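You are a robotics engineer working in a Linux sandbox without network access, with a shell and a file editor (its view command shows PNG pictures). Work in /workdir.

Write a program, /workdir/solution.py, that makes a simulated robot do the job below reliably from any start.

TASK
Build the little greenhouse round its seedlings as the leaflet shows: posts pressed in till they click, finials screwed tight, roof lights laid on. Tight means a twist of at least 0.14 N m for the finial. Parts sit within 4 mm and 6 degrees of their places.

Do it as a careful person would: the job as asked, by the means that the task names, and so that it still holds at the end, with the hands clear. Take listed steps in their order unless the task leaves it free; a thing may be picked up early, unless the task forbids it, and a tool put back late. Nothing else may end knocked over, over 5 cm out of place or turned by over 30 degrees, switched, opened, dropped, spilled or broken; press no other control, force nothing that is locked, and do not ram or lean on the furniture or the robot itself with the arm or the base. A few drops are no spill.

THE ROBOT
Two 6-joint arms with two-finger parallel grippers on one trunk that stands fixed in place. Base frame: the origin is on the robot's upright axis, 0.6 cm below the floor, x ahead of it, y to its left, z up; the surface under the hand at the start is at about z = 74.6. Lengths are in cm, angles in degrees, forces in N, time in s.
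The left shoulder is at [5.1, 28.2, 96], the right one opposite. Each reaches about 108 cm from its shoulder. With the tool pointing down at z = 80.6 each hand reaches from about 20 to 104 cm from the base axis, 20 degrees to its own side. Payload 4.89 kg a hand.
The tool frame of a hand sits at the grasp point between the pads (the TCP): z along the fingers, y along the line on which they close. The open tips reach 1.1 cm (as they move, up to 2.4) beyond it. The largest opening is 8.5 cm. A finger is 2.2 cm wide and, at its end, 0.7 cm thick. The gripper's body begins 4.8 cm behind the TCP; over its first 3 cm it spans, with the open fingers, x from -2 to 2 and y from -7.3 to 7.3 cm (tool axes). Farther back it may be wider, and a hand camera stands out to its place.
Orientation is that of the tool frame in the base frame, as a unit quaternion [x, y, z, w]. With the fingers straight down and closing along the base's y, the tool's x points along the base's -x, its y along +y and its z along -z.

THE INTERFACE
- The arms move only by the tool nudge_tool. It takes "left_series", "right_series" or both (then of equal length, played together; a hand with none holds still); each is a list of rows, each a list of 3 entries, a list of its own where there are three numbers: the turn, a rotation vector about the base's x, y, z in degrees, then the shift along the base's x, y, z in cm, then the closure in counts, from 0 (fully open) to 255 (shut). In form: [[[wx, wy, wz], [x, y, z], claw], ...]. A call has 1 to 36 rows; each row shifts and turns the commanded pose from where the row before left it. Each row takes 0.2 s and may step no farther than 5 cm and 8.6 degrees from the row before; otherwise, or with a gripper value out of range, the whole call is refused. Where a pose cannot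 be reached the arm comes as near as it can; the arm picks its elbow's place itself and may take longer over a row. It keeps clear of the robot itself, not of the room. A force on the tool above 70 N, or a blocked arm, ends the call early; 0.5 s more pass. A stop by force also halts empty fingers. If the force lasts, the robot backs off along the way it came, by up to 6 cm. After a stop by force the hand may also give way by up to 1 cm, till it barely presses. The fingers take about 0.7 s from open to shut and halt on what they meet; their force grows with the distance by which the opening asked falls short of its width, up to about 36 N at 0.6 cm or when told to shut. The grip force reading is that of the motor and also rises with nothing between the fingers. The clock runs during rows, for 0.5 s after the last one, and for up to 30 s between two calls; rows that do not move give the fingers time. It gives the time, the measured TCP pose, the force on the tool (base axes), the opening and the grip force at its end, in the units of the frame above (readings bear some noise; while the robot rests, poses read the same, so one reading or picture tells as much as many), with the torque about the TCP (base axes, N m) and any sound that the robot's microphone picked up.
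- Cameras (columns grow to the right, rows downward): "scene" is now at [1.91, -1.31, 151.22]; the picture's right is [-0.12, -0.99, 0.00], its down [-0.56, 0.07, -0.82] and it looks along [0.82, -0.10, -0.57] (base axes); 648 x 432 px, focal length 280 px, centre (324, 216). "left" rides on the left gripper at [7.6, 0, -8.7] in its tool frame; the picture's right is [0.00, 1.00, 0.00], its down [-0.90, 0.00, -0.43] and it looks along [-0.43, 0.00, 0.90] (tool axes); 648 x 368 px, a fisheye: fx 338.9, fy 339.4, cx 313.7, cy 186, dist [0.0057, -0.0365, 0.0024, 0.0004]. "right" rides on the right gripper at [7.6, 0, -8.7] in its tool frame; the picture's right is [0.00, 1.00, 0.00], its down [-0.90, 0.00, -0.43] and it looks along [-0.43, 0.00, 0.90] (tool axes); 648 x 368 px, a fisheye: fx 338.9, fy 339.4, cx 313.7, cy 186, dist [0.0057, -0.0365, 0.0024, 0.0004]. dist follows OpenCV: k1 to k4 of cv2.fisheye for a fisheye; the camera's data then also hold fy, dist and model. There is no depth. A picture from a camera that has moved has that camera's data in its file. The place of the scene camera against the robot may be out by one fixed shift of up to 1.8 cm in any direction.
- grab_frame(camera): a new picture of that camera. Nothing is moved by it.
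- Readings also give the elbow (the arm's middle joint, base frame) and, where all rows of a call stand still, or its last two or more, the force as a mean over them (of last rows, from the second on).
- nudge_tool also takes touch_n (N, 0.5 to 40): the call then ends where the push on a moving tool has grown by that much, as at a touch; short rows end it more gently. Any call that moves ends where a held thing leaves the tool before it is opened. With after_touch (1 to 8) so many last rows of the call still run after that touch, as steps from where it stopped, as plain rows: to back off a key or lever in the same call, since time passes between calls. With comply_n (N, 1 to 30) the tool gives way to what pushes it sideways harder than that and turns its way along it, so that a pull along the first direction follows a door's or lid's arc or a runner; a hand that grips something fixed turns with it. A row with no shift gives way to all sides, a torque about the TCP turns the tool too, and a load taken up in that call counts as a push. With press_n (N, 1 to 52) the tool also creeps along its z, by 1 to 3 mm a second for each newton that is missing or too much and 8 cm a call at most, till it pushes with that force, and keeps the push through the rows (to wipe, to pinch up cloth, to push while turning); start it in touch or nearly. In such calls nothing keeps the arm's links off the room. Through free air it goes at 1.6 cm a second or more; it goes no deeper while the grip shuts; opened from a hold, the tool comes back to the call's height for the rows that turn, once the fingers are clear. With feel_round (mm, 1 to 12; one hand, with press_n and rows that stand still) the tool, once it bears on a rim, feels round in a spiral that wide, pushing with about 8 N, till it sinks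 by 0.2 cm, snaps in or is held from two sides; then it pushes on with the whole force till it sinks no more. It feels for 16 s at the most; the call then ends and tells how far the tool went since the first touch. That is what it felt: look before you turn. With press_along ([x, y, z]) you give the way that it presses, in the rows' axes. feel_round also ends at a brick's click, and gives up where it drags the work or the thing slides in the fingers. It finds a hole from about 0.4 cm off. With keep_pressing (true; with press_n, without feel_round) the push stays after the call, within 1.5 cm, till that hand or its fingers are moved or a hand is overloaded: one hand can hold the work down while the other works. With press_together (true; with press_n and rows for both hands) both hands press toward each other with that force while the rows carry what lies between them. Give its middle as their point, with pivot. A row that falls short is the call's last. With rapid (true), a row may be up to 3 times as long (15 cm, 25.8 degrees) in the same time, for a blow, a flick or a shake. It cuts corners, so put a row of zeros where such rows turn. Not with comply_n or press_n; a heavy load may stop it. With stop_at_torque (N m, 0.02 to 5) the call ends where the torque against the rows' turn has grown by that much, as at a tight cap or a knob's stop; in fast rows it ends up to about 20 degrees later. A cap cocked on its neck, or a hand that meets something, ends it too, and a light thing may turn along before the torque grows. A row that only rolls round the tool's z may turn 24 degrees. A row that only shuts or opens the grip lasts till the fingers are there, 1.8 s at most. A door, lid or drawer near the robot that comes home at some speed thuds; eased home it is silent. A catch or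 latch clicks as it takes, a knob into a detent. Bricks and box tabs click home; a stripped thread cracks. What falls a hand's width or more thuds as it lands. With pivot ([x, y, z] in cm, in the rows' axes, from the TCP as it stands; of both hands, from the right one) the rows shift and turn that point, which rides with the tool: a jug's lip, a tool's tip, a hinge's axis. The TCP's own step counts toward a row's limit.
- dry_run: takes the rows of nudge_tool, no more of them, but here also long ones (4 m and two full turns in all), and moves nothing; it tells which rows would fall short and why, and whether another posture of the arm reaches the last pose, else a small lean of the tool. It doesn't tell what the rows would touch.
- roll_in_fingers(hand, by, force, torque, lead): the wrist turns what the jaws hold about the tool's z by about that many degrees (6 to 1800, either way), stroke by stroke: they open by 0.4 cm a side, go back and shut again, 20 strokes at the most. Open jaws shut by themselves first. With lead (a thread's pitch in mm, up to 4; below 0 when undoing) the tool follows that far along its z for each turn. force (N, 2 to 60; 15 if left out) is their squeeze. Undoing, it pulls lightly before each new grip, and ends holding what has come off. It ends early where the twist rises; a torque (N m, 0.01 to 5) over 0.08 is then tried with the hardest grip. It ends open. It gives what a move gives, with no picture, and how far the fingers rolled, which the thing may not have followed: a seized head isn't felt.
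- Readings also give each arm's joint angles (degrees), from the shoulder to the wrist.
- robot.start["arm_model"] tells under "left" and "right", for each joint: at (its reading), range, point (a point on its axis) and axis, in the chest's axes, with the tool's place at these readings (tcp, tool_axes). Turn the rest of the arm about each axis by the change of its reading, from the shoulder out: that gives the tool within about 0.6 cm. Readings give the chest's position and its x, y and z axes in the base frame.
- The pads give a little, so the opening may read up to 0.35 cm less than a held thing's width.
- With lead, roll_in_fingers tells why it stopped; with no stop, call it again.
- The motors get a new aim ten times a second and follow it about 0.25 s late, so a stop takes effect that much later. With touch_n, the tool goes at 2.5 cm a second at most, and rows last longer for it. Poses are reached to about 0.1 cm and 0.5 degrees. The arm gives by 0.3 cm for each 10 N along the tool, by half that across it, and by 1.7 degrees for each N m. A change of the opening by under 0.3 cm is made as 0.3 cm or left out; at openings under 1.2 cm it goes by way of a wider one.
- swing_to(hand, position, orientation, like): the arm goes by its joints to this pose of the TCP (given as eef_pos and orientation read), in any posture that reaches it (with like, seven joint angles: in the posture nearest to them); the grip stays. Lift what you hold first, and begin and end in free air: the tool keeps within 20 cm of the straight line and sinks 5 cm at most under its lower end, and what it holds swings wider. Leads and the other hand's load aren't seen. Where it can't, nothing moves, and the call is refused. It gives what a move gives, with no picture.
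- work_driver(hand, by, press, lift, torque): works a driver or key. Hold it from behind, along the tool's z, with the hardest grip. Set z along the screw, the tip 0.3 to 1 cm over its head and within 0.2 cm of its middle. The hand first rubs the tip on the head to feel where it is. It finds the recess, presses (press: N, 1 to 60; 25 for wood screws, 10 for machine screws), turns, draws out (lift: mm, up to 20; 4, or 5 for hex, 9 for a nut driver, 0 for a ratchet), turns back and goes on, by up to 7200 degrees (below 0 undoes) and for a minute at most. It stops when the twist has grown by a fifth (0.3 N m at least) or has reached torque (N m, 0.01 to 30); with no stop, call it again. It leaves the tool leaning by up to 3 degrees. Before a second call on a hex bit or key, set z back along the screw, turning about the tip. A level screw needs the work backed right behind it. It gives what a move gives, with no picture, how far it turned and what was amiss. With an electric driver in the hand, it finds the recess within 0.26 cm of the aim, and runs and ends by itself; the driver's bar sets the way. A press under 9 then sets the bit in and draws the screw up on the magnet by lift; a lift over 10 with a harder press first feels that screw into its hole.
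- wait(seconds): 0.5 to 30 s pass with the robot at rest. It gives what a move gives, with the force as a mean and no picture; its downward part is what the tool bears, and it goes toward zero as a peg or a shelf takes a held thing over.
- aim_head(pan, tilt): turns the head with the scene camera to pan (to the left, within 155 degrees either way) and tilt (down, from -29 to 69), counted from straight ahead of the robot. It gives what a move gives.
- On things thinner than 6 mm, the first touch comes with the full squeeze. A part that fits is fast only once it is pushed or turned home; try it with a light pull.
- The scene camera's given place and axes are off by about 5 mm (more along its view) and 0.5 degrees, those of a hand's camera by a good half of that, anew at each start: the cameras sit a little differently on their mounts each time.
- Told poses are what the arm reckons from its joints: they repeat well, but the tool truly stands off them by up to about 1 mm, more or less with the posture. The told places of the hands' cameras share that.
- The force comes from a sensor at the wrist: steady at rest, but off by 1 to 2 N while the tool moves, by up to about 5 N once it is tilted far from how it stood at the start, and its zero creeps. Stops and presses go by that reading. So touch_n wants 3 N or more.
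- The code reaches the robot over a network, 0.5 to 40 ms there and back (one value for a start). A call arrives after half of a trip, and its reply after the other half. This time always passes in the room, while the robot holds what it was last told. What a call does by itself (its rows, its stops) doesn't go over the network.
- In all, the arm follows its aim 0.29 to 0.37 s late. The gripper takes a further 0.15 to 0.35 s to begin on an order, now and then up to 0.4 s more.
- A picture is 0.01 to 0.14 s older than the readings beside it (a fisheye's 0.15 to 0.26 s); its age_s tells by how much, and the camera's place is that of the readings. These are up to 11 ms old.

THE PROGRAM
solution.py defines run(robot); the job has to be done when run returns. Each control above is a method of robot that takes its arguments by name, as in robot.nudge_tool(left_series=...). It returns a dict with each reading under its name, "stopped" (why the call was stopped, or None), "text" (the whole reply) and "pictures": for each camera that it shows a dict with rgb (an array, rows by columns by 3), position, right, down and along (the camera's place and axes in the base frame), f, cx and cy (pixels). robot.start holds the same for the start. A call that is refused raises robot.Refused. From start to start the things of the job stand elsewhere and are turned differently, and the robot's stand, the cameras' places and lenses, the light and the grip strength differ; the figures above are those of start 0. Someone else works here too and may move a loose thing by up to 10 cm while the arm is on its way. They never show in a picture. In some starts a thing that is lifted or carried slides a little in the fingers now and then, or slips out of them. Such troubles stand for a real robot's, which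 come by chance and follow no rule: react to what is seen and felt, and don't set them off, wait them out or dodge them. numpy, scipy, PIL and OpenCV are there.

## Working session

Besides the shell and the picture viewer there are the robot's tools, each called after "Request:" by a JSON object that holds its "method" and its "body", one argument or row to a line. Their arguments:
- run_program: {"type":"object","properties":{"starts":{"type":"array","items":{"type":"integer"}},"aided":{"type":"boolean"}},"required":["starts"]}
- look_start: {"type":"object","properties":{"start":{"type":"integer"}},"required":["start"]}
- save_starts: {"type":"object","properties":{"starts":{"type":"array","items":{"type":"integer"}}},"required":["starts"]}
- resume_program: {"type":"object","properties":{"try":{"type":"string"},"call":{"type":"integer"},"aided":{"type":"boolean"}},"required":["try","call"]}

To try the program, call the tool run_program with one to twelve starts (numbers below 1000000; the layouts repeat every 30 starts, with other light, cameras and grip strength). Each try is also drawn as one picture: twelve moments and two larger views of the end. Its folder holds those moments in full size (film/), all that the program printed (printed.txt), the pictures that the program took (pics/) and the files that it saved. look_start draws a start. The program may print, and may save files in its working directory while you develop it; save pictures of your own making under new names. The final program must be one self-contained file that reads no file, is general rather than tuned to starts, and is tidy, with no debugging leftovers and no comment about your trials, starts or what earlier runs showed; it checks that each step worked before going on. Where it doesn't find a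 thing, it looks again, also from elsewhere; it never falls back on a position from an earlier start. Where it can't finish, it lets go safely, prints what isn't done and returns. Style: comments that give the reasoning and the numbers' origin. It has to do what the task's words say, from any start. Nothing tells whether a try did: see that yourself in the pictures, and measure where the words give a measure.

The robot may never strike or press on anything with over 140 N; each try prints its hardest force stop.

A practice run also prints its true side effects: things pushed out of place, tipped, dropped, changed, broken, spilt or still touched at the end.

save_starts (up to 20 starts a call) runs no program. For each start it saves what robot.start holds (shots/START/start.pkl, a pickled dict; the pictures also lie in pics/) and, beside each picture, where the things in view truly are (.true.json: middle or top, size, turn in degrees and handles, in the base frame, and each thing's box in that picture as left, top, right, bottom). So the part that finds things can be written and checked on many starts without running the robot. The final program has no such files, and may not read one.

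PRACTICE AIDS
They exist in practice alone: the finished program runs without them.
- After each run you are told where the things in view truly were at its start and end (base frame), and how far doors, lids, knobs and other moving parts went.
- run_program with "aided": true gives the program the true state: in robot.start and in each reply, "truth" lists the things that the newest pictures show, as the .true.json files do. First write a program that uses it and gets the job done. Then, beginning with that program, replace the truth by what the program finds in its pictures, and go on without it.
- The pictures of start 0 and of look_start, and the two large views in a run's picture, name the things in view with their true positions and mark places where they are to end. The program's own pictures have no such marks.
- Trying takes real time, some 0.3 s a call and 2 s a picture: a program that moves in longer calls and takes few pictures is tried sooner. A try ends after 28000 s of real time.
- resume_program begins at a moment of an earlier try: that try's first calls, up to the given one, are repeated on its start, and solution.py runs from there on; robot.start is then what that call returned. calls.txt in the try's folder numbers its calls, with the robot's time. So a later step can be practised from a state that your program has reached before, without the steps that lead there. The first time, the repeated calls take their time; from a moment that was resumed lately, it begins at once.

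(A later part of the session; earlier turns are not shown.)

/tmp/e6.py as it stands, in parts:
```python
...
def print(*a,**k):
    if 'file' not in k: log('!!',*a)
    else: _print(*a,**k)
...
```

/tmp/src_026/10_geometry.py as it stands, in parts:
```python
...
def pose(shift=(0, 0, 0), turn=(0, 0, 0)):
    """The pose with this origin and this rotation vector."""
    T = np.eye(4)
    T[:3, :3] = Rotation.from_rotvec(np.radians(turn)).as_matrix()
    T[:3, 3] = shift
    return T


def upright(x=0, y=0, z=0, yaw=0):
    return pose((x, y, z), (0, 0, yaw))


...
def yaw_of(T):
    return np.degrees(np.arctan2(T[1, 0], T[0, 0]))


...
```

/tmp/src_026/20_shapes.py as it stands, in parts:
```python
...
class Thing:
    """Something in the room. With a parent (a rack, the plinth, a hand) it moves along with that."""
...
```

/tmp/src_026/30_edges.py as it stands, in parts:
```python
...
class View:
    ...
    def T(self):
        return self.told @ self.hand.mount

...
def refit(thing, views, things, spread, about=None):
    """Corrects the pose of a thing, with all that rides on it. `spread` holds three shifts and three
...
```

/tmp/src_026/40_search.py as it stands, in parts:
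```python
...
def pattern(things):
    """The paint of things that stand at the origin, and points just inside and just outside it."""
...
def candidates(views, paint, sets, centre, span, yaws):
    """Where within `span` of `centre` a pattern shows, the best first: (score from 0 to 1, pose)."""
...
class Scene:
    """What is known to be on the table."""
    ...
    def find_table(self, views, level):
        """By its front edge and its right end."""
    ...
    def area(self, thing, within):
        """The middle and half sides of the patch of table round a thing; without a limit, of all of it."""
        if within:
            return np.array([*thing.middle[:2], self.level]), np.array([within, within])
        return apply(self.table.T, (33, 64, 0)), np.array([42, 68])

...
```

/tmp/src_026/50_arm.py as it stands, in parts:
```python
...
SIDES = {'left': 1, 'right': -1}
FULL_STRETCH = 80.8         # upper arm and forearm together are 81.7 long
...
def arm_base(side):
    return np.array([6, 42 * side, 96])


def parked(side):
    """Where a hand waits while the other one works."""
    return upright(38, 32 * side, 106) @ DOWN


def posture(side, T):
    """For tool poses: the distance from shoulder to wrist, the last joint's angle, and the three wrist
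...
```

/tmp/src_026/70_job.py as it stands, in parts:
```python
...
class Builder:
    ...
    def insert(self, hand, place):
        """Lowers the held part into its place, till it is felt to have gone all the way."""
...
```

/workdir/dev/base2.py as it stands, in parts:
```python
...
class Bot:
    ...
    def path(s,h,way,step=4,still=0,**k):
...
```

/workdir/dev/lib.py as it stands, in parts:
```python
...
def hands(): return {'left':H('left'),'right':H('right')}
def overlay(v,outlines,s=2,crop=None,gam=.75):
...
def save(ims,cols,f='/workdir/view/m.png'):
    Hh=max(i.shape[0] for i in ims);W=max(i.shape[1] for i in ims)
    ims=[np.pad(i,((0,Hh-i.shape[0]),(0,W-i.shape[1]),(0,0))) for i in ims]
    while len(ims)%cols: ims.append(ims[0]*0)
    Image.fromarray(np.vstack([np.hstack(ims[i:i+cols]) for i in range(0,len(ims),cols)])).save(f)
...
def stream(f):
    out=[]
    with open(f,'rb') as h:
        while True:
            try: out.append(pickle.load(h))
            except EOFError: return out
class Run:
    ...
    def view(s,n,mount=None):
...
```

Request:
{"method": "run_program", "body": {
  "starts": [210,211,213,215,217,218,220,221,224,226,227,228],
  "aided": true
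}}

```text
start 210: the program ran to its end; ended at 1680 s after 833 calls; force stops 0; side effects: none; picture: runs/026_start210/film.png
truly, at the start (base frame, cm): greenhouse plinth middle [82.2, -7.6, 74.8], turned -176.0 degrees; potted seedling middle [64.5, -14.6, 76.7], turned -169.0 degrees; potted seedling middle [71.3, -30.1, 76.7], turned 173.0 degrees; potted seedling middle [69.9, -44.1, 76.7], turned 88.0 degrees; potted seedling middle [62.9, -32.9, 76.7], turned -105.0 degrees; potted seedling middle [62.9, -41.1, 76.7], turned -147.0 degrees; long pane middle [97.9, 24.9, 79.1], turned -90.0 degrees; short pane middle [88.9, 25.0, 79.1], turned -90.0 degrees; long pane middle [93.4, 24.9, 79.1], turned -90.0 degrees; short pane middle [84.4, 25.0, 79.1], turned -90.0 degrees; gable middle [92.0, 44.0, 76.9], turned -122.0 degrees; roof light middle [80.8, -30.9, 75.0], turned 86.0 degrees; gable middle [64.6, 28.0, 76.9], turned 150.0 degrees; roof light middle [98.3, -32.9, 75.0], turned 177.0 degrees; ridge beam middle [66.1, 5.2, 74.1], turned -97.0 degrees; corner post middle [73.7, 30.5, 80.2], turned -85.0 degrees
truly, at the end (base frame, cm): greenhouse plinth middle [74.5, -7.3, 74.8], turned -174.0 degrees; potted seedling middle [68.3, -5.3, 77.9], turned 121.0 degrees; potted seedling middle [68.8, -10.8, 77.9], turned -166.0 degrees; potted seedling middle [80.2, -3.9, 77.9], turned -36.0 degrees; potted seedling middle [80.8, -9.4, 77.9], turned -95.0 degrees; long pane middle [73.8, -1.1, 80.9], turned 6.0 degrees; short pane middle [64.7, -8.4, 80.9], turned -84.0 degrees; long pane middle [75.1, -13.6, 80.9], turned 6.0 degrees; short pane middle [84.2, -6.3, 80.9], turned -84.0 degrees; gable middle [64.7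, -8.4, 89.3], turned -174.0 degrees; roof light middle [75.0, -12.3, 89.5], turned 6.0 degrees; gable middle [84.2, -6.3, 89.3], turned -174.0 degrees; roof light middle [74.0, -2.4, 89.5], turned -174.0 degrees; ridge beam middle [74.4, -7.4, 91.3], turned 6.0 degrees; corner post middle [64.1, -2.1, 80.8], turned -84.0 degrees; corner post middle [65.4, -14.6, 80.8], turned 6.0 degrees

start 211: the program ran to its end; ended at 1197 s after 543 calls; force stops 0; side effects: none; picture: runs/026_start211/film.png
truly, at the start (base frame, cm): greenhouse plinth middle [81.3, 4.5, 75.2], turned 79.0 degrees; potted seedling middle [74.7, -31.5, 77.1], turned 81.0 degrees; potted seedling middle [107.3, -26.4, 77.1], turned 137.0 degrees; potted seedling middle [66.3, -29.9, 77.1], turned -126.0 degrees; potted seedling middle [69.4, -21.8, 77.1], turned -159.0 degrees; potted seedling middle [78.9, -40.1, 77.1], turned 88.0 degrees; long pane middle [97.6, 33.7, 79.6], turned -84.0 degrees; short pane middle [88.6, 32.7, 79.6], turned -84.0 degrees; long pane middle [93.1, 33.2, 79.6], turned -84.0 degrees; short pane middle [84.2, 32.2, 79.6], turned -84.0 degrees; gable middle [89.1, 46.1, 77.3], turned -82.0 degrees; roof light middle [85.8, -27.7, 75.4], turned -88.0 degrees; gable middle [61.9, 9.2, 77.3], turned 10.0 degrees; roof light middle [94.5, -24.2, 75.4], turned -90.0 degrees; ridge beam middle [66.9, 0.2, 74.5], turned -88.0 degrees; corner post middle [74.1, 36.9, 80.6], turned -90.0 degrees
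truly, at the end (base frame, cm): greenhouse plinth middle [79.3, 6.4, 75.2], turned 93.0 degrees; potted seedling middle [76.9, 0.4, 78.3], turned 99.0 degrees; potted seedling middle [76.2, 12.2, 78.3], turned 126.0 degrees; potted seedling middle [82.5, 0.6, 78.3], turned -153.0 degrees; potted seedling middle [79.3, 6.5, 78.3], turned -139.0 degrees; potted seedling middle [81.8, 12.5, 78.3], turned 135.0 degrees; long pane middle [73.0, 6.1, 81.4], turned -87.0 degrees; short pane middle [79.9, -3.4, 81.4], turned 3.0 degrees; long pane middle [85.6, 6.8, 81.4], turned -87.0 degrees; short pane middle [78.8, 16.2, 81.4], turned 3.0 degrees; gable middle [79.8, -3.4, 89.7], turned -87.0 degrees; roof light middle [74.3, 6.3, 89.9], turned -87.0 degrees; gable middle [78.8, 16.2, 89.7], turned 93.0 degrees; roof light middle [84.3, 6.7, 89.9], turned -87.0 degrees; ridge beam middle [79.2, 6.5, 91.7], turned -87.0 degrees; corner post middle [73.5, -3.7, 81.2], turned -177.0 degrees

start 213: the program ran to its end; ended at 1156 s after 537 calls; force stops 0; side effects: none; picture: runs/026_start213/film.png
truly, at the start (base frame, cm): greenhouse plinth middle [77.7, -15.1, 75.1], turned -83.0 degrees; potted seedling middle [94.4, -25.8, 77.0], turned 56.0 degrees; potted seedling middle [59.4, -43.3, 77.0], turned 176.0 degrees; potted seedling middle [74.2, -42.1, 77.0], turned -11.0 degrees; potted seedling middle [69.8, -33.4, 77.0], turned -52.0 degrees; potted seedling middle [68.5, -55.9, 77.0], turned 167.0 degrees; long pane middle [94.3, 14.1, 79.4], turned -85.0 degrees; short pane middle [85.3, 13.2, 79.4], turned -85.0 degrees; long pane middle [89.8, 13.7, 79.4], turned -85.0 degrees; short pane middle [80.9, 12.8, 79.4], turned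 -85.0 degrees; gable middle [60.8, 14.6, 77.2], turned 6.0 degrees; roof light middle [82.6, -41.5, 75.3], turned -91.0 degrees; gable middle [67.2, 16.2, 77.2], turned -1.0 degrees; roof light middle [95.0, -45.5, 75.3], turned 87.0 degrees; ridge beam middle [63.0, -20.8, 74.4], turned 92.0 degrees; corner post middle [73.1, 19.9, 80.5], turned -89.0 degrees
truly, at the end (base frame, cm): greenhouse plinth middle [68.0, -13.2, 75.1], turned -84.0 degrees; potted seedling middle [64.6, -7.6, 78.2], turned -147.0 degrees; potted seedling middle [68.0, -13.2, 78.2], turned -162.0 degrees; potted seedling middle [71.5, -18.8, 78.2], turned -18.0 degrees; potted seedling middle [66.0, -19.5, 78.2], turned -32.0 degrees; potted seedling middle [70.1, -6.9, 78.2], turned -127.0 degrees; long pane middle [61.7, -13.8, 81.2], turned -84.0 degrees; short pane middle [66.9, -3.4, 81.2], turned 6.0 degrees; long pane middle [74.2, -12.4, 81.2], turned -84.0 degrees; short pane middle [69.1, -22.9, 81.2], turned 6.0 degrees; gable middle [69.2, -22.9, 89.6], turned -84.0 degrees; roof light middle [63.1, -13.7, 89.8], turned -83.0 degrees; gable middle [66.9, -3.4, 89.6], turned -84.0 degrees; roof light middle [73.0, -12.6, 89.8], turned 97.0 degrees; ridge beam middle [68.0, -13.2, 91.6], turned 97.0 degrees; corner post middle [60.6, -4.1, 81.1], turned -83.0 degrees

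start 215: the program ran to its end; ended at 1125 s after 521 calls; force stops 0; side effects: none; picture: runs/026_start215/film.png
truly, at the start (base frame, cm): greenhouse plinth middle [78.4, -4.2, 75.8], turned -85.0 degrees; potted seedling middle [101.0, -37.9, 77.7], turned -168.0 degrees; potted seedling middle [94.6, -50.1, 77.7], turned 172.0 degrees; potted seedling middle [74.4, -32.7, 77.7], turned 115.0 degrees; potted seedling middle [74.2, -50.2, 77.7], turned -32.0 degrees; potted seedling middle [66.0, -22.6, 77.7], turned -147.0 degrees; long pane middle [94.7, 24.0, 80.1], turned -89.0 degrees; short pane middle [85.7, 23.9, 80.1], turned -89.0 degrees; long pane middle [90.2, 23.9, 80.1], turned -89.0 degrees; short pane middle [81.2, 23.9, 80.1], turned -89.0 degrees; gable middle [58.2, 33.4, 77.9], turned 8.0 degrees; roof light middle [87.6, -35.2, 76.0], turned -86.0 degrees; gable middle [66.6, 17.5, 77.9], turned -170.0 degrees; roof light middle [98.5, -17.0, 76.0], turned 91.0 degrees; ridge beam middle [63.9, -6.3, 75.1], turned -84.0 degrees; corner post middle [71.8, 33.7, 81.2], turned -85.0 degrees
truly, at the end (base frame, cm): greenhouse plinth middle [78.3, -4.2, 75.8], turned -85.0 degrees; potted seedling middle [74.8, 1.6, 78.9], turned -178.0 degrees; potted seedling middle [80.5, 2.0, 78.9], turned -137.0 degrees; potted seedling middle [76.1, -10.5, 78.9], turned 136.0 degrees; potted seedling middle [81.6, -9.9, 78.9], turned -40.0 degrees; potted seedling middle [78.4, -4.2, 78.9], turned -126.0 degrees; long pane middle [72.0, -4.7, 81.9], turned -84.0 degrees; short pane middle [79.2, -13.9, 81.9], turned 6.0 degrees; long pane middle [84.6, -3.5, 81.9], turned -85.0 degrees; short pane middle [77.4,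 5.6, 81.9], turned 5.0 degrees; gable middle [77.4, 5.6, 90.3], turned 95.0 degrees; roof light middle [83.3, -3.6, 90.4], turned -84.0 degrees; gable middle [79.3, -13.9, 90.3], turned -84.0 degrees; roof light middle [73.4, -4.5, 90.4], turned -84.0 degrees; ridge beam middle [78.4, -4.2, 92.2], turned -85.0 degrees; corner post middle [71.1, 5.0, 81.8], turned -85.0 degrees

start 217: the program ran to its end; ended at 1004 s after 529 calls; force stops 0; side effects: gh post1 on the floor; picture: runs/026_start217/film.png
truly, at the start (base frame, cm): greenhouse plinth middle [82.7, -6.2, 75.8], turned -100.0 degrees; potted seedling middle [68.4, -21.9, 77.7], turned 5.0 degrees; potted seedling middle [58.8, -52.0, 77.7], turned 143.0 degrees; potted seedling middle [93.4, -27.9, 77.7], turned -24.0 degrees; potted seedling middle [65.9, -28.9, 77.7], turned -118.0 degrees; potted seedling middle [71.4, -43.9, 77.7], turned -39.0 degrees; long pane middle [100.4, 18.0, 80.1], turned -105.0 degrees; short pane middle [91.7, 20.3, 80.1], turned -105.0 degrees; long pane middle [96.0, 19.2, 80.1], turned -105.0 degrees; short pane middle [87.4, 21.5, 80.1], turned -105.0 degrees; gable middle [66.4, 32.8, 77.9], turned 176.0 degrees; roof light middle [80.6, -38.2, 76.0], turned -97.0 degrees; gable middle [68.9, 17.2, 77.9], turned -7.0 degrees; roof light middle [97.8, -44.0, 76.0], turned -55.0 degrees; ridge beam middle [66.9, -6.2, 75.1], turned -81.0 degrees; corner post middle [80.2, 31.5, 81.2], turned -96.0 degrees
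truly, at the end (base frame, cm): greenhouse plinth middle [71.5, -4.7, 75.8], turned -106.0 degrees; potted seedling middle [67.2, -9.7, 78.9], turned -12.0 degrees; potted seedling middle [72.5, -11.2, 78.9], turned -114.0 degrees; potted seedling middle [70.5, 1.8, 78.9], turned 109.0 degrees; potted seedling middle [75.9, 0.2, 78.9], turned -91.0 degrees; potted seedling middle [71.5, -4.8, 78.9], turned -10.0 degrees; long pane middle [100.4, 18.0, 80.1], turned -105.0 degrees; short pane middle [91.7, 20.3, 80.1], turned -105.0 degrees; long pane middle [96.0, 19.2, 80.1], turned -105.0 degrees; short pane middle [87.4, 21.5, 80.1], turned -105.0 degrees; gable middle [66.4, 32.8, 77.9], turned 176.0 degrees; roof light middle [80.6, -38.2, 76.0], turned -97.0 degrees; gable middle [93.6, 36.7, 77.9], turned 83.0 degrees; roof light middle [97.8, -44.0, 76.0], turned -55.0 degrees; ridge beam middle [88.6, -59.5, 75.1], turned 84.0 degrees; corner post middle [74.8, -15.9, 81.8], turned 164.0 degrees

start 218: the program ran to its end; ended at 1267 s after 555 calls; force stops 0; side effects: none; picture: runs/026_start218/film.png
truly, at the start (base frame, cm): greenhouse plinth middle [87.1, -5.8, 74.4], turned 79.0 degrees; potted seedling middle [75.3, -34.9, 76.3], turned -139.0 degrees; potted seedling middle [79.2, -25.5, 76.3], turned -68.0 degrees; potted seedling middle [77.1, -48.7, 76.3], turned 27.0 degrees; potted seedling middle [70.6, -18.0, 76.3], turned -61.0 degrees; potted seedling middle [68.1, -38.6, 76.3], turned 88.0 degrees; long pane middle [98.5, 33.0, 78.8], turned -73.0 degrees; short pane middle [89.9, 30.4, 78.8], turned -73.0 degrees; long pane middle [94.2, 31.7, 78.8], turned -73.0 degrees; short pane middle [85.6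, 29.1, 78.8], turned -73.0 degrees; gable middle [62.0, 27.9, 76.5], turned -178.0 degrees; roof light middle [89.6, -34.8, 74.6], turned -94.0 degrees; gable middle [70.7, 19.0, 76.5], turned 7.0 degrees; roof light middle [111.1, -33.5, 74.6], turned -121.0 degrees; ridge beam middle [66.2, 6.0, 73.7], turned -79.0 degrees; corner post middle [74.6, 35.2, 79.8], turned -85.0 degrees
truly, at the end (base frame, cm): greenhouse plinth middle [80.8, 3.0, 74.4], turned 95.0 degrees; potted seedling middle [83.2, 9.1, 77.5], turned -105.0 degrees; potted seedling middle [78.7, -3.2, 77.5], turned -49.0 degrees; potted seedling middle [84.2, -2.9, 77.5], turned 17.0 degrees; potted seedling middle [80.9, 3.0, 77.5], turned -43.0 degrees; potted seedling middle [77.6, 8.7, 77.5], turned 92.0 degrees; long pane middle [74.6, 2.5, 80.6], turned -85.0 degrees; short pane middle [80.1, 12.7, 80.6], turned 5.0 degrees; long pane middle [87.2, 3.5, 80.6], turned -85.0 degrees; short pane middle [81.7, -6.8, 80.6], turned 5.0 degrees; gable middle [81.7, -6.8, 88.9], turned 95.0 degrees; roof light middle [85.7, 3.5, 89.1], turned -85.0 degrees; gable middle [80.0, 12.7, 88.9], turned -86.0 degrees; roof light middle [75.9, 2.6, 89.1], turned -85.0 degrees; ridge beam middle [80.7, 3.0, 90.9], turned 95.0 degrees; corner post middle [73.7, 12.2, 80.5], turned -85.0 degrees

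start 220: the program ran to its end; ended at 1270 s after 581 calls; force stops 0; side effects: none; picture: runs/026_start220/film.png
truly, at the start (base frame, cm): greenhouse plinth middle [80.3, -13.9, 74.3], turned -98.0 degrees; potted seedling middle [63.8, -34.6, 76.2], turned -177.0 degrees; potted seedling middle [95.1, -13.0, 76.2], turned -81.0 degrees; potted seedling middle [73.0, -60.9, 76.2], turned 58.0 degrees; potted seedling middle [72.3, -39.9, 76.2], turned 107.0 degrees; potted seedling middle [67.6, -51.3, 76.2], turned 117.0 degrees; long pane middle [99.0, 6.9, 78.6], turned -98.0 degrees; short pane middle [90.1, 8.2, 78.6], turned -98.0 degrees; long pane middle [94.5, 7.6, 78.6], turned -98.0 degrees; short pane middle [85.6, 8.8, 78.6], turned -98.0 degrees; gable middle [64.4, 6.3, 76.4], turned 22.0 degrees; roof light middle [82.0, -45.0, 74.5], turned -93.0 degrees; gable middle [72.8, 12.2, 76.4], turned -2.0 degrees; roof light middle [94.4, -47.9, 74.5], turned -98.0 degrees; ridge beam middle [62.8, -18.5, 73.6], turned -100.0 degrees; corner post middle [78.6, 23.4, 79.7], turned -91.0 degrees
truly, at the end (base frame, cm): greenhouse plinth middle [70.6, -12.1, 74.3], turned -97.0 degrees; potted seedling middle [67.2, -17.7, 77.4], turned -166.0 degrees; potted seedling middle [68.6, -5.8, 77.4], turned 48.0 degrees; potted seedling middle [70.6, -12.1, 77.4], turned 96.0 degrees; potted seedling middle [72.8, -18.4, 77.4], turned 87.0 degrees; potted seedling middle [74.1, -6.4, 77.4], turned 157.0 degrees; long pane middle [64.4, -11.3, 80.4], turned -97.0 degrees; short pane middle [71.7, -2.4, 80.4], turned -7.0 degrees; long pane middle [76.9, -12.8, 80.4], turned -97.0 degrees; short pane middle [69.5, -21.8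, 80.4], turned -7.0 degrees; gable middle [71.8, -2.4, 88.8], turned 83.0 degrees; roof light middle [65.7, -11.6, 89.0], turned -97.0 degrees; gable middle [69.5, -21.8, 88.8], turned -97.0 degrees; roof light middle [75.6, -12.7, 89.0], turned -97.0 degrees; ridge beam middle [70.6, -12.1, 90.8], turned -97.0 degrees; corner post middle [65.5, -1.6, 80.3], turned -97.0 degrees

start 221: the program ran to its end; ended at 1317 s after 627 calls; force stops 0; side effects: none; picture: runs/026_start221/film.png
truly, at the start (base frame, cm): greenhouse plinth middle [92.7, -2.6, 75.9], turned 93.0 degrees; potted seedling middle [68.9, -24.7, 77.8], turned -177.0 degrees; potted seedling middle [76.9, 3.7, 77.8], turned 40.0 degrees; potted seedling middle [66.5, -31.4, 77.8], turned 180.0 degrees; potted seedling middle [77.8, -36.6, 77.8], turned -41.0 degrees; potted seedling middle [72.8, -17.6, 77.8], turned -118.0 degrees; long pane middle [98.0, 26.8, 80.2], turned -96.0 degrees; short pane middle [89.0, 27.8, 80.2], turned -96.0 degrees; long pane middle [93.5, 27.3, 80.2], turned -96.0 degrees; short pane middle [84.5, 28.3, 80.2], turned -96.0 degrees; gable middle [65.3, 30.9, 77.9], turned -12.0 degrees; roof light middle [86.2, -30.1, 76.1], turned -91.0 degrees; gable middle [71.9, 31.6, 77.9], turned -3.0 degrees; roof light middle [102.5, -28.2, 76.1], turned -102.0 degrees; ridge beam middle [68.3, 9.2, 75.2], turned 102.0 degrees; corner post middle [77.5, 37.2, 81.3], turned -89.0 degrees
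truly, at the end (base frame, cm): greenhouse plinth middle [76.8, 2.5, 75.9], turned 77.0 degrees; potted seedling middle [80.9, 7.7, 79.0], turned -175.0 degrees; potted seedling middle [76.9, 2.5, 79.0], turned 41.0 degrees; potted seedling middle [75.5, 9.0, 79.0], turned 153.0 degrees; potted seedling middle [78.2, -3.9, 79.0], turned 35.0 degrees; potted seedling middle [72.8, -2.7, 79.0], turned -117.0 degrees; long pane middle [70.7, 4.0, 82.0], turned -103.0 degrees; short pane middle [74.5, -7.0, 82.0], turned 167.0 degrees; long pane middle [82.9, 1.1, 82.0], turned -103.0 degrees; short pane middle [79.1, 12.0, 82.0], turned 167.0 degrees; gable middle [74.6, -7.0, 90.4], turned -103.0 degrees; roof light middle [72.0, 3.9, 90.5], turned -103.0 degrees; gable middle [79.1, 12.1, 90.4], turned -103.0 degrees; roof light middle [81.7, 1.6, 90.5], turned -103.0 degrees; ridge beam middle [76.9, 2.5, 92.3], turned -103.0 degrees; corner post middle [85.2, 10.6, 81.9], turned 167.0 degrees

start 224: the program ran to its end; ended at 1120 s after 512 calls; force stops 0; side effects: none; picture: runs/026_start224/film.png
truly, at the start (base frame, cm): greenhouse plinth middle [80.1, 5.1, 76.1], turned 110.0 degrees; potted seedling middle [74.6, -14.6, 78.0], turned -178.0 degrees; potted seedling middle [68.7, -19.7, 78.0], turned 10.0 degrees; potted seedling middle [68.0, -28.6, 78.0], turned -15.0 degrees; potted seedling middle [67.6, -43.2, 78.0], turned 177.0 degrees; potted seedling middle [92.8, -14.4, 78.0], turned -93.0 degrees; long pane middle [95.4, 33.1, 80.4], turned -88.0 degrees; short pane middle [86.4, 32.7, 80.4], turned -88.0 degrees; long pane middle [90.9, 32.9, 80.4], turned -88.0 degrees; short pane middle [81.9, 32.5, 80.4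], turned -88.0 degrees; gable middle [60.8, 42.0, 78.1], turned -1.0 degrees; roof light middle [83.6, -23.6, 76.3], turned -82.0 degrees; gable middle [65.7, 30.9, 78.1], turned 7.0 degrees; roof light middle [95.3, -29.6, 76.3], turned 92.0 degrees; ridge beam middle [63.6, 4.6, 75.4], turned -78.0 degrees; corner post middle [74.9, 40.1, 81.5], turned -87.0 degrees
truly, at the end (base frame, cm): greenhouse plinth middle [78.1, 6.9, 76.1], turned 96.0 degrees; potted seedling middle [81.4, 1.2, 79.2], turned -171.0 degrees; potted seedling middle [78.1, 6.8, 79.2], turned -13.0 degrees; potted seedling middle [75.9, 0.5, 79.2], turned 8.0 degrees; potted seedling middle [80.3, 13.2, 79.2], turned -134.0 degrees; potted seedling middle [74.6, 12.5, 79.2], turned -118.0 degrees; long pane middle [71.8, 6.3, 82.2], turned -84.0 degrees; short pane middle [79.1, -2.9, 82.2], turned -174.0 degrees; long pane middle [84.4, 7.5, 82.2], turned -84.0 degrees; short pane middle [77.0, 16.6, 82.2], turned -174.0 degrees; gable middle [77.1, 16.6, 90.6], turned -85.0 degrees; roof light middle [73.1, 6.3, 90.7], turned -84.0 degrees; gable middle [79.0, -2.9, 90.6], turned 96.0 degrees; roof light middle [83.0, 7.2, 90.7], turned 96.0 degrees; ridge beam middle [78.0, 6.9, 92.5], turned -84.0 degrees; corner post middle [72.8, -3.5, 82.1], turned -174.0 degrees

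start 226: the program ran to its end; ended at 1119 s after 489 calls; force stops 0; side effects: none; picture: runs/026_start226/film.png
truly, at the start (base frame, cm): greenhouse plinth middle [80.6, 12.5, 74.3], turned -82.0 degrees; potted seedling middle [97.6, 4.3, 76.2], turned 14.0 degrees; potted seedling middle [76.0, -10.0, 76.2], turned 147.0 degrees; potted seedling middle [69.7, -23.4, 76.2], turned -24.0 degrees; potted seedling middle [82.3, -39.8, 76.2], turned 68.0 degrees; potted seedling middle [66.8, -13.0, 76.2], turned -50.0 degrees; long pane middle [94.6, 36.2, 78.6], turned -88.0 degrees; short pane middle [85.6, 35.8, 78.6], turned -88.0 degrees; long pane middle [90.1, 36.0, 78.6], turned -88.0 degrees; short pane middle [81.1, 35.6, 78.6], turned -88.0 degrees; gable middle [61.9, 41.3, 76.4], turned 8.0 degrees; roof light middle [87.4, -19.4, 74.5], turned -87.0 degrees; gable middle [66.9, 37.2, 76.4], turned 6.0 degrees; roof light middle [106.0, -16.3, 74.5], turned -167.0 degrees; ridge beam middle [63.3, 9.9, 73.6], turned 86.0 degrees; corner post middle [71.1, 45.0, 79.7], turned -79.0 degrees
truly, at the end (base frame, cm): greenhouse plinth middle [80.5, 12.9, 74.3], turned -82.0 degrees; potted seedling middle [76.8, 18.4, 77.4], turned 66.0 degrees; potted seedling middle [84.2, 7.2, 77.4], turned 155.0 degrees; potted seedling middle [78.5, 6.5, 77.4], turned -121.0 degrees; potted seedling middle [82.5, 19.3, 77.4], turned 117.0 degrees; potted seedling middle [80.5, 12.8, 77.4], turned -28.0 degrees; long pane middle [74.3, 12.0, 80.4], turned -82.0 degrees; short pane middle [79.1, 22.6, 80.4], turned -172.0 degrees; long pane middle [86.7, 13.8, 80.4], turned 98.0 degrees; short pane middle [81.9, 3.2, 80.4],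 turned -172.0 degrees; gable middle [81.9, 3.2, 88.8], turned 98.0 degrees; roof light middle [85.4, 13.6, 88.9], turned -82.0 degrees; gable middle [79.2, 22.6, 88.8], turned -83.0 degrees; roof light middle [75.6, 12.3, 88.9], turned -82.0 degrees; ridge beam middle [80.6, 12.8, 90.7], turned 98.0 degrees; corner post middle [75.6, 2.3, 80.3], turned -172.0 degrees

start 227: the program ran to its end; ended at 80 s after 50 calls; force stops 0; side effects: none; picture: runs/026_start227/film.png
truly, at the start (base frame, cm): greenhouse plinth middle [86.5, -23.3, 74.2], turned -114.0 degrees; potted seedling middle [68.1, -50.7, 76.1], turned -26.0 degrees; potted seedling middle [70.3, -60.4, 76.1], turned -167.0 degrees; potted seedling middle [68.9, -42.8, 76.1], turned 100.0 degrees; potted seedling middle [59.9, -22.0, 76.1], turned -83.0 degrees; potted seedling middle [63.0, -62.0, 76.1], turned -36.0 degrees; long pane middle [99.1, 2.8, 78.5], turned -97.0 degrees; short pane middle [90.2, 3.8, 78.5], turned -97.0 degrees; long pane middle [94.7, 3.3, 78.5], turned -97.0 degrees; short pane middle [85.7, 4.4, 78.5], turned -97.0 degrees; gable middle [81.4, 20.8, 76.3], turned -91.0 degrees; roof light middle [81.2, -51.3, 74.4], turned -93.0 degrees; gable middle [71.0, -1.6, 76.3], turned -3.0 degrees; roof light middle [95.4, -60.4, 74.4], turned 62.0 degrees; ridge beam middle [65.1, -20.4, 73.5], turned -93.0 degrees; corner post middle [78.5, 14.1, 79.6], turned -98.0 degrees
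truly, at the end (base frame, cm): greenhouse plinth middle [86.5, -23.3, 74.2], turned -114.0 degrees; potted seedling middle [68.1, -50.7, 76.1], turned -26.0 degrees; potted seedling middle [70.3, -60.4, 76.1], turned -167.0 degrees; potted seedling middle [68.9, -42.8, 76.1], turned 100.0 degrees; potted seedling middle [59.9, -22.0, 76.1], turned -83.0 degrees; potted seedling middle [63.0, -62.0, 76.1], turned -36.0 degrees; long pane middle [99.1, 2.8, 78.5], turned -97.0 degrees; short pane middle [90.2, 3.8, 78.5], turned -97.0 degrees; long pane middle [94.7, 3.3, 78.5], turned -97.0 degrees; short pane middle [85.7, 4.4, 78.5], turned -97.0 degrees; gable middle [81.4, 20.8, 76.3], turned -91.0 degrees; roof light middle [81.2, -51.3, 74.4], turned -93.0 degrees; gable middle [71.0, -1.6, 76.3], turned -3.0 degrees; roof light middle [95.4, -60.4, 74.4], turned 62.0 degrees; ridge beam middle [65.1, -20.4, 73.5], turned -93.0 degrees; corner post middle [78.5, 14.1, 79.6], turned -98.0 degrees

start 228: the program ran to its end; ended at 1232 s after 557 calls; force stops 0; side effects: none; picture: runs/026_start228/film.png
truly, at the start (base frame, cm): greenhouse plinth middle [81.7, -10.8, 75.8], turned -82.0 degrees; potted seedling middle [100.0, -33.4, 77.7], turned -70.0 degrees; potted seedling middle [96.8, -20.8, 77.7], turned 61.0 degrees; potted seedling middle [76.3, -29.8, 77.7], turned -93.0 degrees; potted seedling middle [76.9, -42.0, 77.7], turned -21.0 degrees; potted seedling middle [66.6, -33.0, 77.7], turned -70.0 degrees; long pane middle [98.4, 20.2, 80.1], turned -96.0 degrees; short pane middle [89.5, 21.1, 80.1], turned -96.0 degrees; long pane middle [93.9, 20.6, 80.1], turned -96.0 degrees; short pane middle [85.0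, 21.5, 80.1], turned -96.0 degrees; gable middle [65.1, 17.7, 77.9], turned -12.0 degrees; roof light middle [85.0, -40.2, 76.0], turned -88.0 degrees; gable middle [71.0, 19.4, 77.9], turned 3.0 degrees; roof light middle [98.4, -54.1, 76.0], turned 92.0 degrees; ridge beam middle [67.8, -17.4, 75.1], turned -91.0 degrees; corner post middle [76.2, 23.2, 81.2], turned -85.0 degrees
truly, at the end (base frame, cm): greenhouse plinth middle [72.0, -8.8, 75.8], turned -97.0 degrees; potted seedling middle [70.0, -2.5, 78.9], turned 73.0 degrees; potted seedling middle [75.5, -3.2, 78.9], turned 69.0 degrees; potted seedling middle [72.1, -8.8, 78.9], turned -70.0 degrees; potted seedling middle [74.1, -15.1, 78.9], turned -46.0 degrees; potted seedling middle [68.5, -14.4, 78.9], turned -48.0 degrees; long pane middle [65.7, -8.0, 81.9], turned -97.0 degrees; short pane middle [70.7, -18.5, 81.9], turned -7.0 degrees; long pane middle [78.2, -9.5, 81.9], turned -97.0 degrees; short pane middle [73.2, 0.9, 81.9], turned -7.0 degrees; gable middle [70.8, -18.4, 90.3], turned -97.0 degrees; roof light middle [76.9, -9.3, 90.4], turned -97.0 degrees; gable middle [73.2, 0.9, 90.3], turned -97.0 degrees; roof light middle [67.1, -8.1, 90.4], turned -97.0 degrees; ridge beam middle [71.9, -8.8, 92.2], turned -97.0 degrees; corner post middle [66.9, 1.7, 81.8], turned -97.0 degrees
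```

```bash
cd /workdir && python dev/sum.py 026; grep -c "out of reach" runs/026*/log.txt | tr '\n' ' '; head -40 runs/026_start227/log.txt | cut -c1-200
```

```text
210 399:short pane does not go in | 462:short pane does not go in | 521:short pane does not go in | 588:short pane does not go in | 604:fingers have missed short pane | 2172T | 2170T | 832:BUILT
211 139:relook pot | 2134T | 2174T | 542:BUILT
213 2147T | 2137T | 536:BUILT
215 2169T | 2182T | 520:BUILT
217 56:plinth has moved | 59:plinth is not where it was | 222:post has slid in fingers | 254:post is not where it was | 270:post has slid in fingers | 284:arm meets something on its way to post | 292:post is not where it was | 306:post is not where it was | 323:heard: thud, thud | 336:post is not where it was | 360:a post is not seen | 384:a post is not seen | 408:a post is not seen | 432:a post is not seen | 456:a post is not seen | 480:a post is not seen | 504:a post is not seen; giving up | 504:Not finished, since a post is not seen. Still to be fitted: 1 x post, 2 x long pane, 2 x short pane, 2 x gable
218 404:feel_round gable 0.74 | 2153T | 2163T | 554:BUILT
220 2159T | 2166T | 580:BUILT
221 61:fingers have missed plinth | 375:short pane has moved | 2115T | 2145T | 626:BUILT
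224 118:feel_round pot 0.73 | 126:pot is not where it was | 2136T | 2163T | 511:BUILT
226 109:pot has slipped out | 370:feel_round gable 0.67 | 2151T | 2156T | 488:BUILT
227 22:plinth is not seen | 44:plinth is not seen | 45:arm falls short | 46:arm falls short | 47:arm falls short | 48:arm falls short | 49:arm falls short | 50:arm falls short; giving up | 50:Not finished, since arm falls short. Still to be fitted: 5 x pot, 4 x post, 2 x long pane, 2 x short pane, 2 x
228 27:beam is not where it was | 207:feel_round post 1.20 | 220:feel_round post 1.19 | 2125T | 2165T | 556:BUILT
pot        gauge 0.00..0.00..0.00 final -0.16..0.02..0.17 []
post       gauge -0.29..-0.14..0.13 final -0.01..0.11..0.15 []
long pane  gauge -0.21..-0.06..0.35 final -0.05..0.04..0.12 [('0.35', '221', 356)]
short pane gauge -0.42..-0.04..0.42 final -0.06..0.04..9.90 [('-0.42', '210', 419), ('0.42', '210', 433)]
gable      gauge -0.08..0.07..0.19 final -0.06..0.00..0.14 []
beam       gauge -0.13..-0.01..0.19 final 0.03..0.10..0.14 []
finial     gauge -0.46..-0.15..-0.00 final 0.47..0.68..0.74 [('-0.46', '220', 501)]
roof light gauge 0.00..0.00..0.00 final -0.11..0.03..0.28 []
runs/026_start210/log.txt:0 runs/026_start211/log.txt:0 runs/026_start213/log.txt:0 runs/026_start215/log.txt:0 runs/026_start217/log.txt:0 runs/026_start218/log.txt:0 runs/026_start220/log.txt:0 runs/026_start221/log.txt:0 runs/026_start224/log.txt:0 runs/026_start226/log.txt:0 runs/026_start227/log.txt:7 runs/026_start228/log.txt:0 ## checkpoint 0 w
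>> survey
1 nudge l 8 [ 4.88 11.71 10.11] 0  t 2.3 p [59.99, 22.05, 109.99] F [0.2, -0.9, -0.1] T [0.14, 0.02, -0.01] w 8.52
2 look left
3 nudge r 6 [9.67 2.63 5.52] 0  t 4.3 p [59.96, -22.01, 110.02] F [-0.2, -0.3, 0.0] T [0.04, -0.02, -0.02] w 8.52
4 look right
5 nudge l 10 [-21.99   9.95  -3.99] 0  t 7.3 p [38.04, 31.87, 106.04] F [0.6, -0.6, 0.7] T [0.09, 0.08, -0.01] w 8.52
6 nudge r 14 [  6.52 -35.16  -1.34] 0  t 10.9 p [66.47, -57.19, 108.68] F [-0.2, 0.1, 0.2] T [-0.02, -0.02, 0.0] w 8.52
7 look right
8 nudge r 10 [22.1  -1.44 -1.01] 0  t 13.7 p [88.58, -58.64, 107.67] F [-0.9, -0.4, 0.2] T [0.03, -0.11, 0.03] w 8.52
9 look right
10 nudge r 13 [-0.33 32.07 -0.  ] 0  t 17.1 p [88.26, -26.54, 107.7] F [-0.6, -0.5, 0.0] T [0.05, -0.09, 0.03] w 8.52
11 look right
12 nudge r 9 [-18.11   1.22   0.98] 0  t 19.7 p [70.19, -25.33, 108.7] F [-0.3, -0.2, 0.6] T [0.04, -0.04, -0.01] w 8.52
13 look right
14 nudge r 13 [-32.19  -6.67  -2.7 ] 0  t 23.1 p [37.97, -32.06, 105.95] F [0.1, -0.1, -0.1] T [0.02, 0.02, -0.01] w 8.52
15 nudge l 14 [ 32.21 -17.14   2.64] 0  t 26.6 p [70.29, 14.7, 108.63] F [0.4, 0.2, 0.5] T [-0.01, 0.05, 0.0] w 8.52
16 look left
17 nudge l 8 [15.2  -1.22 -1.85] 0  t 29.0 p [85.44, 13.55, 106.81] F [0.0, -0.4, 0.0] T [0.07, -0.02, -0.03] w 8.52
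18 look left
19 nudge l 13 [ -9.55 -32.03  -4.13] 0  t 32.4 p [75.88, -18.51, 102.65] F [-0.5, -1.1, -0.7] T [0.18, -0.15, 0.02] w 8.52
20 look left
21 nudge l 7 [-11.18   1.18   5.02] 0  t 34.6 p [64.63, -17.2, 107.71] F [0.4, -0.6, -0.1] T [0.1, 0.03, -0.01] w 8.52
22 look left
seek plinth 0.5386359 0.37931951287620524
seek plinth 0.35852242 0.08668140139675558
seek plinth 0.3374867 0.12654391042261875
seek plinth 0.33683285 0.13167317256529976
seek plinth 0.2868876 0.14781600463698527
!! the plinth is not seen; trying again
>> survey
23 nudge l 14 [-4.63 39.2   2.29] 0  t 39.7 p [59.96, 22.0, 109.96] F [-0.3, -0.6, 0.1] T [0.1, -0.06, 0.01] w 8.52
24 look left
25 nudge r 10 [22.03 10.06  4.05] 0  t 42.5 p [59.96, -21.99, 110.06] F [-0.4, 0.0, 0.6] T [-0.02, -0.06, 0.0] w 8.52
26 look right
27 nudge l 10 [-21.96  10.    -3.96] 0  t 45.4 p [38.01, 32.01, 105.97] F [0.3, -0.4, 0.0] T [0.06, 0.04, -0.01] w 8.52
28 nudge r 17 [ 11.89 -46.48  -1.38] 0  t 49.6 p [71.92, -68.51, 108.62] F [-0.3, 0.2, 0.1] T [-0.04, -0.03, -0.01] w 8.52
29 look right
30 nudge r 9 [19.16  1.58 -1.84] 0  t 52.2 p [91.03, -66.91, 106.8] F [-1.1, -0.2, 0.6] T [0.0, -0.13, 0.03] w 8.52
31 look right
```

```bash
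cd /workdir && sed -n 52,72p runs/026_start227/log.txt | cut -c1-260; cat > dev/t41.py <<'EOF'
import sys; sys.path.insert(0,'/workdir/dev')
from lib import *
import lib
r=Run(sys.argv[1]); hs=hands(); vs=[]
for n in range(1,23):
    if r.calls[n-r.off][0]=='grab_frame':
        v=r.view(n,np.eye(4)); h=hs[v.hand.name]; h.width=v.hand.width; v.hand=h; vs.append(v)
sc=Scene(); print(sc.find_table(vs[:2],74.6),sc.table.T[:3,3])
th=Thing('plinth'); sc.things.append(th)
c=candidates(vs,*pattern([th]),*sc.area(th,None),np.arange(0,180,3)); print([(round(float(s),2),T[:3,3],yaw_of(T)) for s,T in c[:2]])
for h in (0.8,1.2,1.6):
  for z in (0,-1,1):
    th.T=upright(z=z)@c[0][1]; f=refit(th,vs,sc.things,(0.3,0.3,h,0,0,1.5)); print(h,z,f.share,th.T[:3,3],yaw_of(th.T))
th.T=c[0][1]; f=refit(th,vs,sc.things,(0.3,0.3,.8,0,0,1.5))
save([overlay(v,f.outlines,1.0,(440,300)) for v in vs if any(o.view is v and len(o.points)>20 for o in f.outlines)][:6],3)
EOF
python dev/t41.py 026_start227; sed -n 1,58p src/30_edges.py
```

```text
43 nudge l 8 [-15.63  -0.72   3.85] 0  t 73.2 p [59.61, -29.58, 102.52] F [-0.7, -1.1, -0.1] T [0.19, -0.13, 0.0] w 8.52 left hand out of reach, approached as far as the arm can: row 6 (row 6: the arm would meet the other arm; short by 0.4 cm and 0.0 degrees)
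44 look left
seek plinth 0.46038368 0.4402067190465749
seek plinth 0.34327823 0.10910585567704965
seek plinth 0.31555876 0.08578745876545796
seek plinth 0.30593103 0.0903523290680135
seek plinth 0.27559423 0.15562980525013614
!! the plinth is not seen; trying again
>> survey
45 nudge l 17 [ 0.39 51.58  7.48] 0  t 75.6 p [59.6, -29.58, 102.8] F [-0.5, -1.1, -0.2] T [0.19, -0.12, 0.01] w 8.52 left hand out of reach, approached as far as the arm can: row 1 (row 1: the arm would meet the other arm; short by 1.2 cm and 0.0 degrees)
!! the arm falls short; trying again
>> survey
46 nudge l 17 [ 0.4  51.58  7.2 ] 0  t 76.5 p [59.6, -29.58, 102.79] F [-0.6, -0.9, -0.5] T [0.16, -0.16, 0.0] w 8.52 left hand out of reach, approached as far as the arm can: row 1 (row 1: the arm would meet the other arm; short by 1.2 cm and 0.0 degrees)
!! the arm falls short; trying again
>> survey
47 nudge l 17 [ 0.4  51.58  7.21] 0  t 77.4 p [59.6, -29.58, 102.8] F [-0.5, -1.2, -0.2] T [0.19, -0.14, 0.02] w 8.52 left hand out of reach, approached as far as the arm can: row 1 (row 1: the arm would meet the other arm; short by 1.2 cm and 0.0 degrees)
!! the arm falls short; trying again
>> survey
48 nudge l 17 [ 0.4  51.58  7.2 ] 0  t 78.4 p [59.6, -29.58, 102.8] F [-0.4, -1.2, -0.4] T [0.2, -0.11, 0.02] w 8.52 left hand out of reach, approached as far as the arm can: row 1 (row 1: the arm would meet the other arm; short by 1.2 cm and 0.0 degrees)
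!! the arm falls short; trying again
>> survey
True [ 54.  -82.4  74.6]
[(0.54, array([ 85.504, -23.415,  74.6  ]), np.float64(69.0)), (0.36, array([ 88.304, -23.415,  74.6  ]), np.float64(92.99999999999999))]
0.8 0 0.37931951287620524 [ 86.571 -23.068  72.971] 68.08230166483298
0.8 -1 0.466855048273934 [ 86.065 -23.277  72.535] 65.48126657836289
0.8 1 0.38373944186140013 [ 86.505 -23.053  72.941] 68.63282647660961
1.2 0 0.3815608147587801 [ 86.523 -23.063  72.933] 68.48563657888322
1.2 -1 0.46504232829556846 [ 86.062 -23.273  72.54 ] 65.47493883639129
1.2 1 0.41348918218522146 [ 85.859 -22.807  73.005] 65.58239816983487
1.6 0 0.39208146318040604 [ 86.644 -23.097  73.035] 67.3845412476785
1.6 -1 0.4675319561310408 [ 86.064 -23.275  72.537] 65.47678327582236
1.6 1 0.38109839627833797 [ 86.519 -23.052  72.942] 68.54322035533853

# ---------------------------------------------------------------- measuring by outlines

TRUST = np.array([0.25, 1, 1], np.float32)      # hue counts for more than brightness
MIX = np.array([[1 / 3, 1, 0], [1 / 3, -1, 1], [1 / 3, 0, -1]], np.float32) * TRUST
BLACK = 12      # added to each channel, so that the grain of dark pixels has no hue
SHADES = np.array(list(COLOURS.values())) * TRUST
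# The glossy skirting serves only as a background; solids of later paints are too rough even for that.
VAGUE = PAINTS.index('skirting')


class View:
    """A picture from a hand's fisheye camera."""

    def __init__(self, picture, hand):
        self.hand, self.rgb = hand, np.ascontiguousarray(picture['rgb'])
        axes = np.column_stack([picture['right'], picture['down'], picture['along']])
        self.told = pose(picture['position'], turn_of(axes))
        self.focal = np.array([picture['f'], picture['fy']])
        self.centre = np.array([picture['cx'], picture['cy']])
        self.lens = [*picture['dist'][::-1], 1]
        self.fingers = Thing('fingers', hand.T, shape=fingers_shape(hand.width))
        self.image = np.log(cv2.GaussianBlur(self.rgb.astype(np.float32), (0, 0), 0.7) + BLACK) @ MIX
        # The table top serves as the grey card for exposure and colour cast.
        for _ in range(2):
            tint = (self.image[::4, ::4] - SHADES[0]).reshape(-1, 3)
            tint = tint[(abs(tint) < (0.25, 0.09, 0.09)).all(1)]
            if len(tint) > 500:
                self.image -= np.median(tint, axis=0)

    @property
    def T(self):
        return self.told @ self.hand.mount

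    def project(self, points):
        local = apply(inv(self.T), points)
        radius = np.hypot(local[..., 0], local[..., 1]) + 1e-9
        angle = np.minimum(np.arctan2(radius, local[..., 2]), 1.4)
        return local[..., :2] * (angle * np.polyval(self.lens, angle ** 2) / radius)[..., None] * self.focal + self.centre

    def rays(self, pixels):
        offsets = (pixels - self.centre) / self.focal
        radius = norm(offsets, axis=-1, keepdims=True)
        angle = radius / np.polyval(self.lens, (radius / np.polyval(self.lens, radius ** 2)) ** 2)
        return np.concatenate([unit(offsets) * np.sin(angle), np.cos(angle)], -1) @ self.T[:3, :3].T

    def light(self, points):
        """The log brightness at these points."""
        return ndimage.map_coordinates(self.image[..., 0], self.project(points).T[::-1], order=1, mode='nearest') / TRUST[0]

    def shows(self, pixels, border=4):
        """The lens leaves the picture's corners black beyond about 330 px from its centre."""
        size = np.array(self.rgb.shape[1::-1])
        return ((pixels > border) & (pixels < size - 1 - border)).all(-1) & (norm(pixels - self.centre, axis=-1) < 320)


class Outline:
    """The visible outline of a thing in a view, and how the picture's colour changes across it."""
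```

View /workdir/view/m.png

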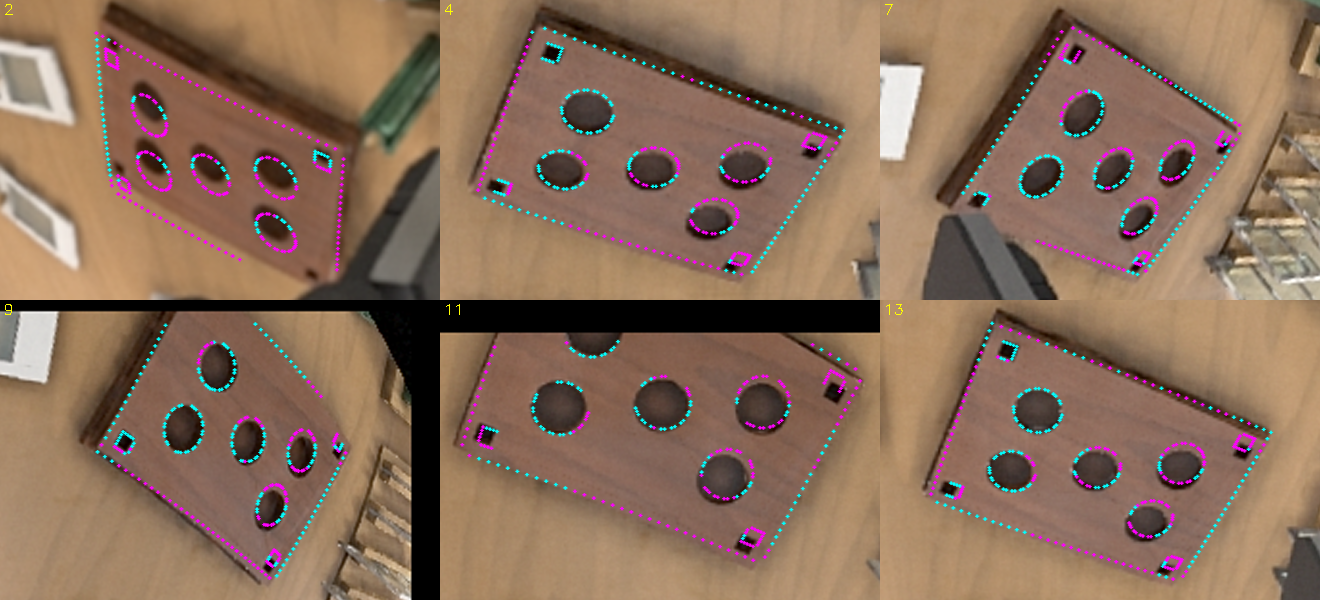

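```bash
cd /workdir && cat > /tmp/t.py <<'EOF'
import sys; sys.path.insert(0,'/workdir/dev')
from lib import *
rows=[]
for d in sorted(glob.glob('/workdir/runs/02[2-6]*')):
    try: calls=stream(d+'/calls.pkl')
    except Exception: continue
    for n,(name,k,q) in enumerate(calls):
        if name!='nudge_tool': continue
        h='left' if 'left_series' in k else 'right'; o='right' if h=='left' else 'left'; s=SIDES[h]
        if norm(np.array(q[o+'_eef_pos'])-parked(-s)[:3,3])>1: continue
        T=pose(q[h+'_eef_pos'],Rotation.from_quat(q[h+'_orientation']).as_rotvec(degrees=True))
        st,_,w=posture(s,T); elbow=(arm_base(s)+w[0])/2+(0,0,np.sqrt(max(0,FULL_STRETCH**2-st**2))/2)
        spine=np.linspace([elbow,*w[:2]],w,9).reshape(-1,3)
        rows.append((norm(spine[:,:2]-parked(-s)[:2,3],axis=1).min(),'other arm' in q['text'],d[-12:],n,h,T[:3,3]))
rows.sort(key=lambda r:r[0])
for r in rows[:22]: print('%.1f'%r[0],*r[1:])
print([('%.1f'%r[0],*r[2:5]) for r in rows[22:] if r[1]])
EOF
python /tmp/t.py
```

```text
7.0 True 022_start134 296 right [63.7  30.7  86.09]
7.1 True 022_start134 298 right [63.7  30.7  86.09]
7.2 False 022_start134 294 right [64.21 30.73 85.29]
8.3 True 022_start134 304 right [59.17 33.26 90.18]
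8.6 True 022_start121 207 right [ 51.74  28.36 106.35]
8.8 True 026_start227 43 left [ 59.61 -29.58 102.52]
8.8 True 026_start227 45 left [ 59.6  -29.58 102.8 ]
8.8 True 026_start227 46 left [ 59.6  -29.58 102.79]
8.8 True 026_start227 47 left [ 59.6  -29.58 102.8 ]
8.8 True 026_start227 48 left [ 59.6  -29.58 102.8 ]
8.8 True 026_start227 49 left [ 59.6  -29.58 102.8 ]
8.8 True 026_start227 50 left [ 59.6  -29.58 102.8 ]
8.9 True 022_start134 217 right [ 49.24  26.84 107.68]
9.1 True 023_start168 413 right [ 49.37  27.9  107.68]
9.2 True 022_start136 225 right [60.02 23.79 85.73]
9.2 True 022_start136 226 right [60.02 23.79 85.73]
9.2 True 022_start136 230 right [60.01 23.77 86.85]
9.2 True 022_start136 222 right [60.03 23.79 85.73]
9.2 True 022_start136 224 right [60.03 23.79 85.73]
9.2 True 022_start136 227 right [60.03 23.79 85.73]
9.2 True 022_start136 228 right [60.03 23.79 85.73]
9.2 True 022_start136 229 right [60.03 23.79 85.73]
[('9.2', '022_start136', 231, 'right'), ('9.2', '022_start136', 233, 'right'), ('9.3', '022_start136', 289, 'right'), ('9.3', '022_start136', 291, 'right'), ('9.3', '022_start136', 293, 'right'), ('9.3', '022_start136', 294, 'right'), ('9.3', '022_start136', 220, 'right'), ('9.3', '022_start136', 300, 'right'), ('9.3', '022_start136', 299, 'right'), ('9.3', '022_start136', 295, 'right'), ('9.3', '022_start136', 296, 'right'), ('9.3', '022_start136', 297, 'right'), ('9.3', '022_start136', 298, 'right'), ('9.6', '022_start134', 223, 'right'), ('9.7', '022_start136', 276, 'right'), ('9.7', '022_start136', 277, 'right'), ('9.7', '022_start136', 279, 'right'), ('9.7', '022_start136', 268, 'right'), ('9.7', '022_start136', 270, 'right'), ('9.7', '022_start136', 271, 'right'), ('9.7', '022_start136', 272, 'right'), ('9.7', '022_start136', 273,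 'right'), ('9.7', '022_start136', 274, 'right'), ('9.7', '022_start136', 275, 'right'), ('9.7', '022_start136', 266, 'right'), ('9.8', '022_start136', 216, 'right'), ('9.8', '022_start121', 213, 'right'), ('9.8', '022_start136', 239, 'right'), ('9.9', '022_start136', 285, 'right'), ('9.9', '022_start136', 262, 'right'), ('10.1', '022_start136', 254, 'right'), ('10.1', '022_start136', 256, 'right'), ('10.2', '022_start136', 243, 'right'), ('10.2', '022_start136', 245, 'right'), ('10.2', '022_start136', 247, 'right'), ('10.2', '022_start136', 248, 'right'), ('10.2', '022_start136', 249, 'right'), ('10.2', '022_start136', 250, 'right'), ('10.2', '022_start136', 251, 'right'), ('10.2', '022_start136', 252, 'right'), ('10.2', '022_start136', 253, 'right'), ('11.8', '022_start136', 208, 'right'), ('11.8', '022_start136', 210, 'right'), ('11.8', '022_start136', 206, 'right')]
```

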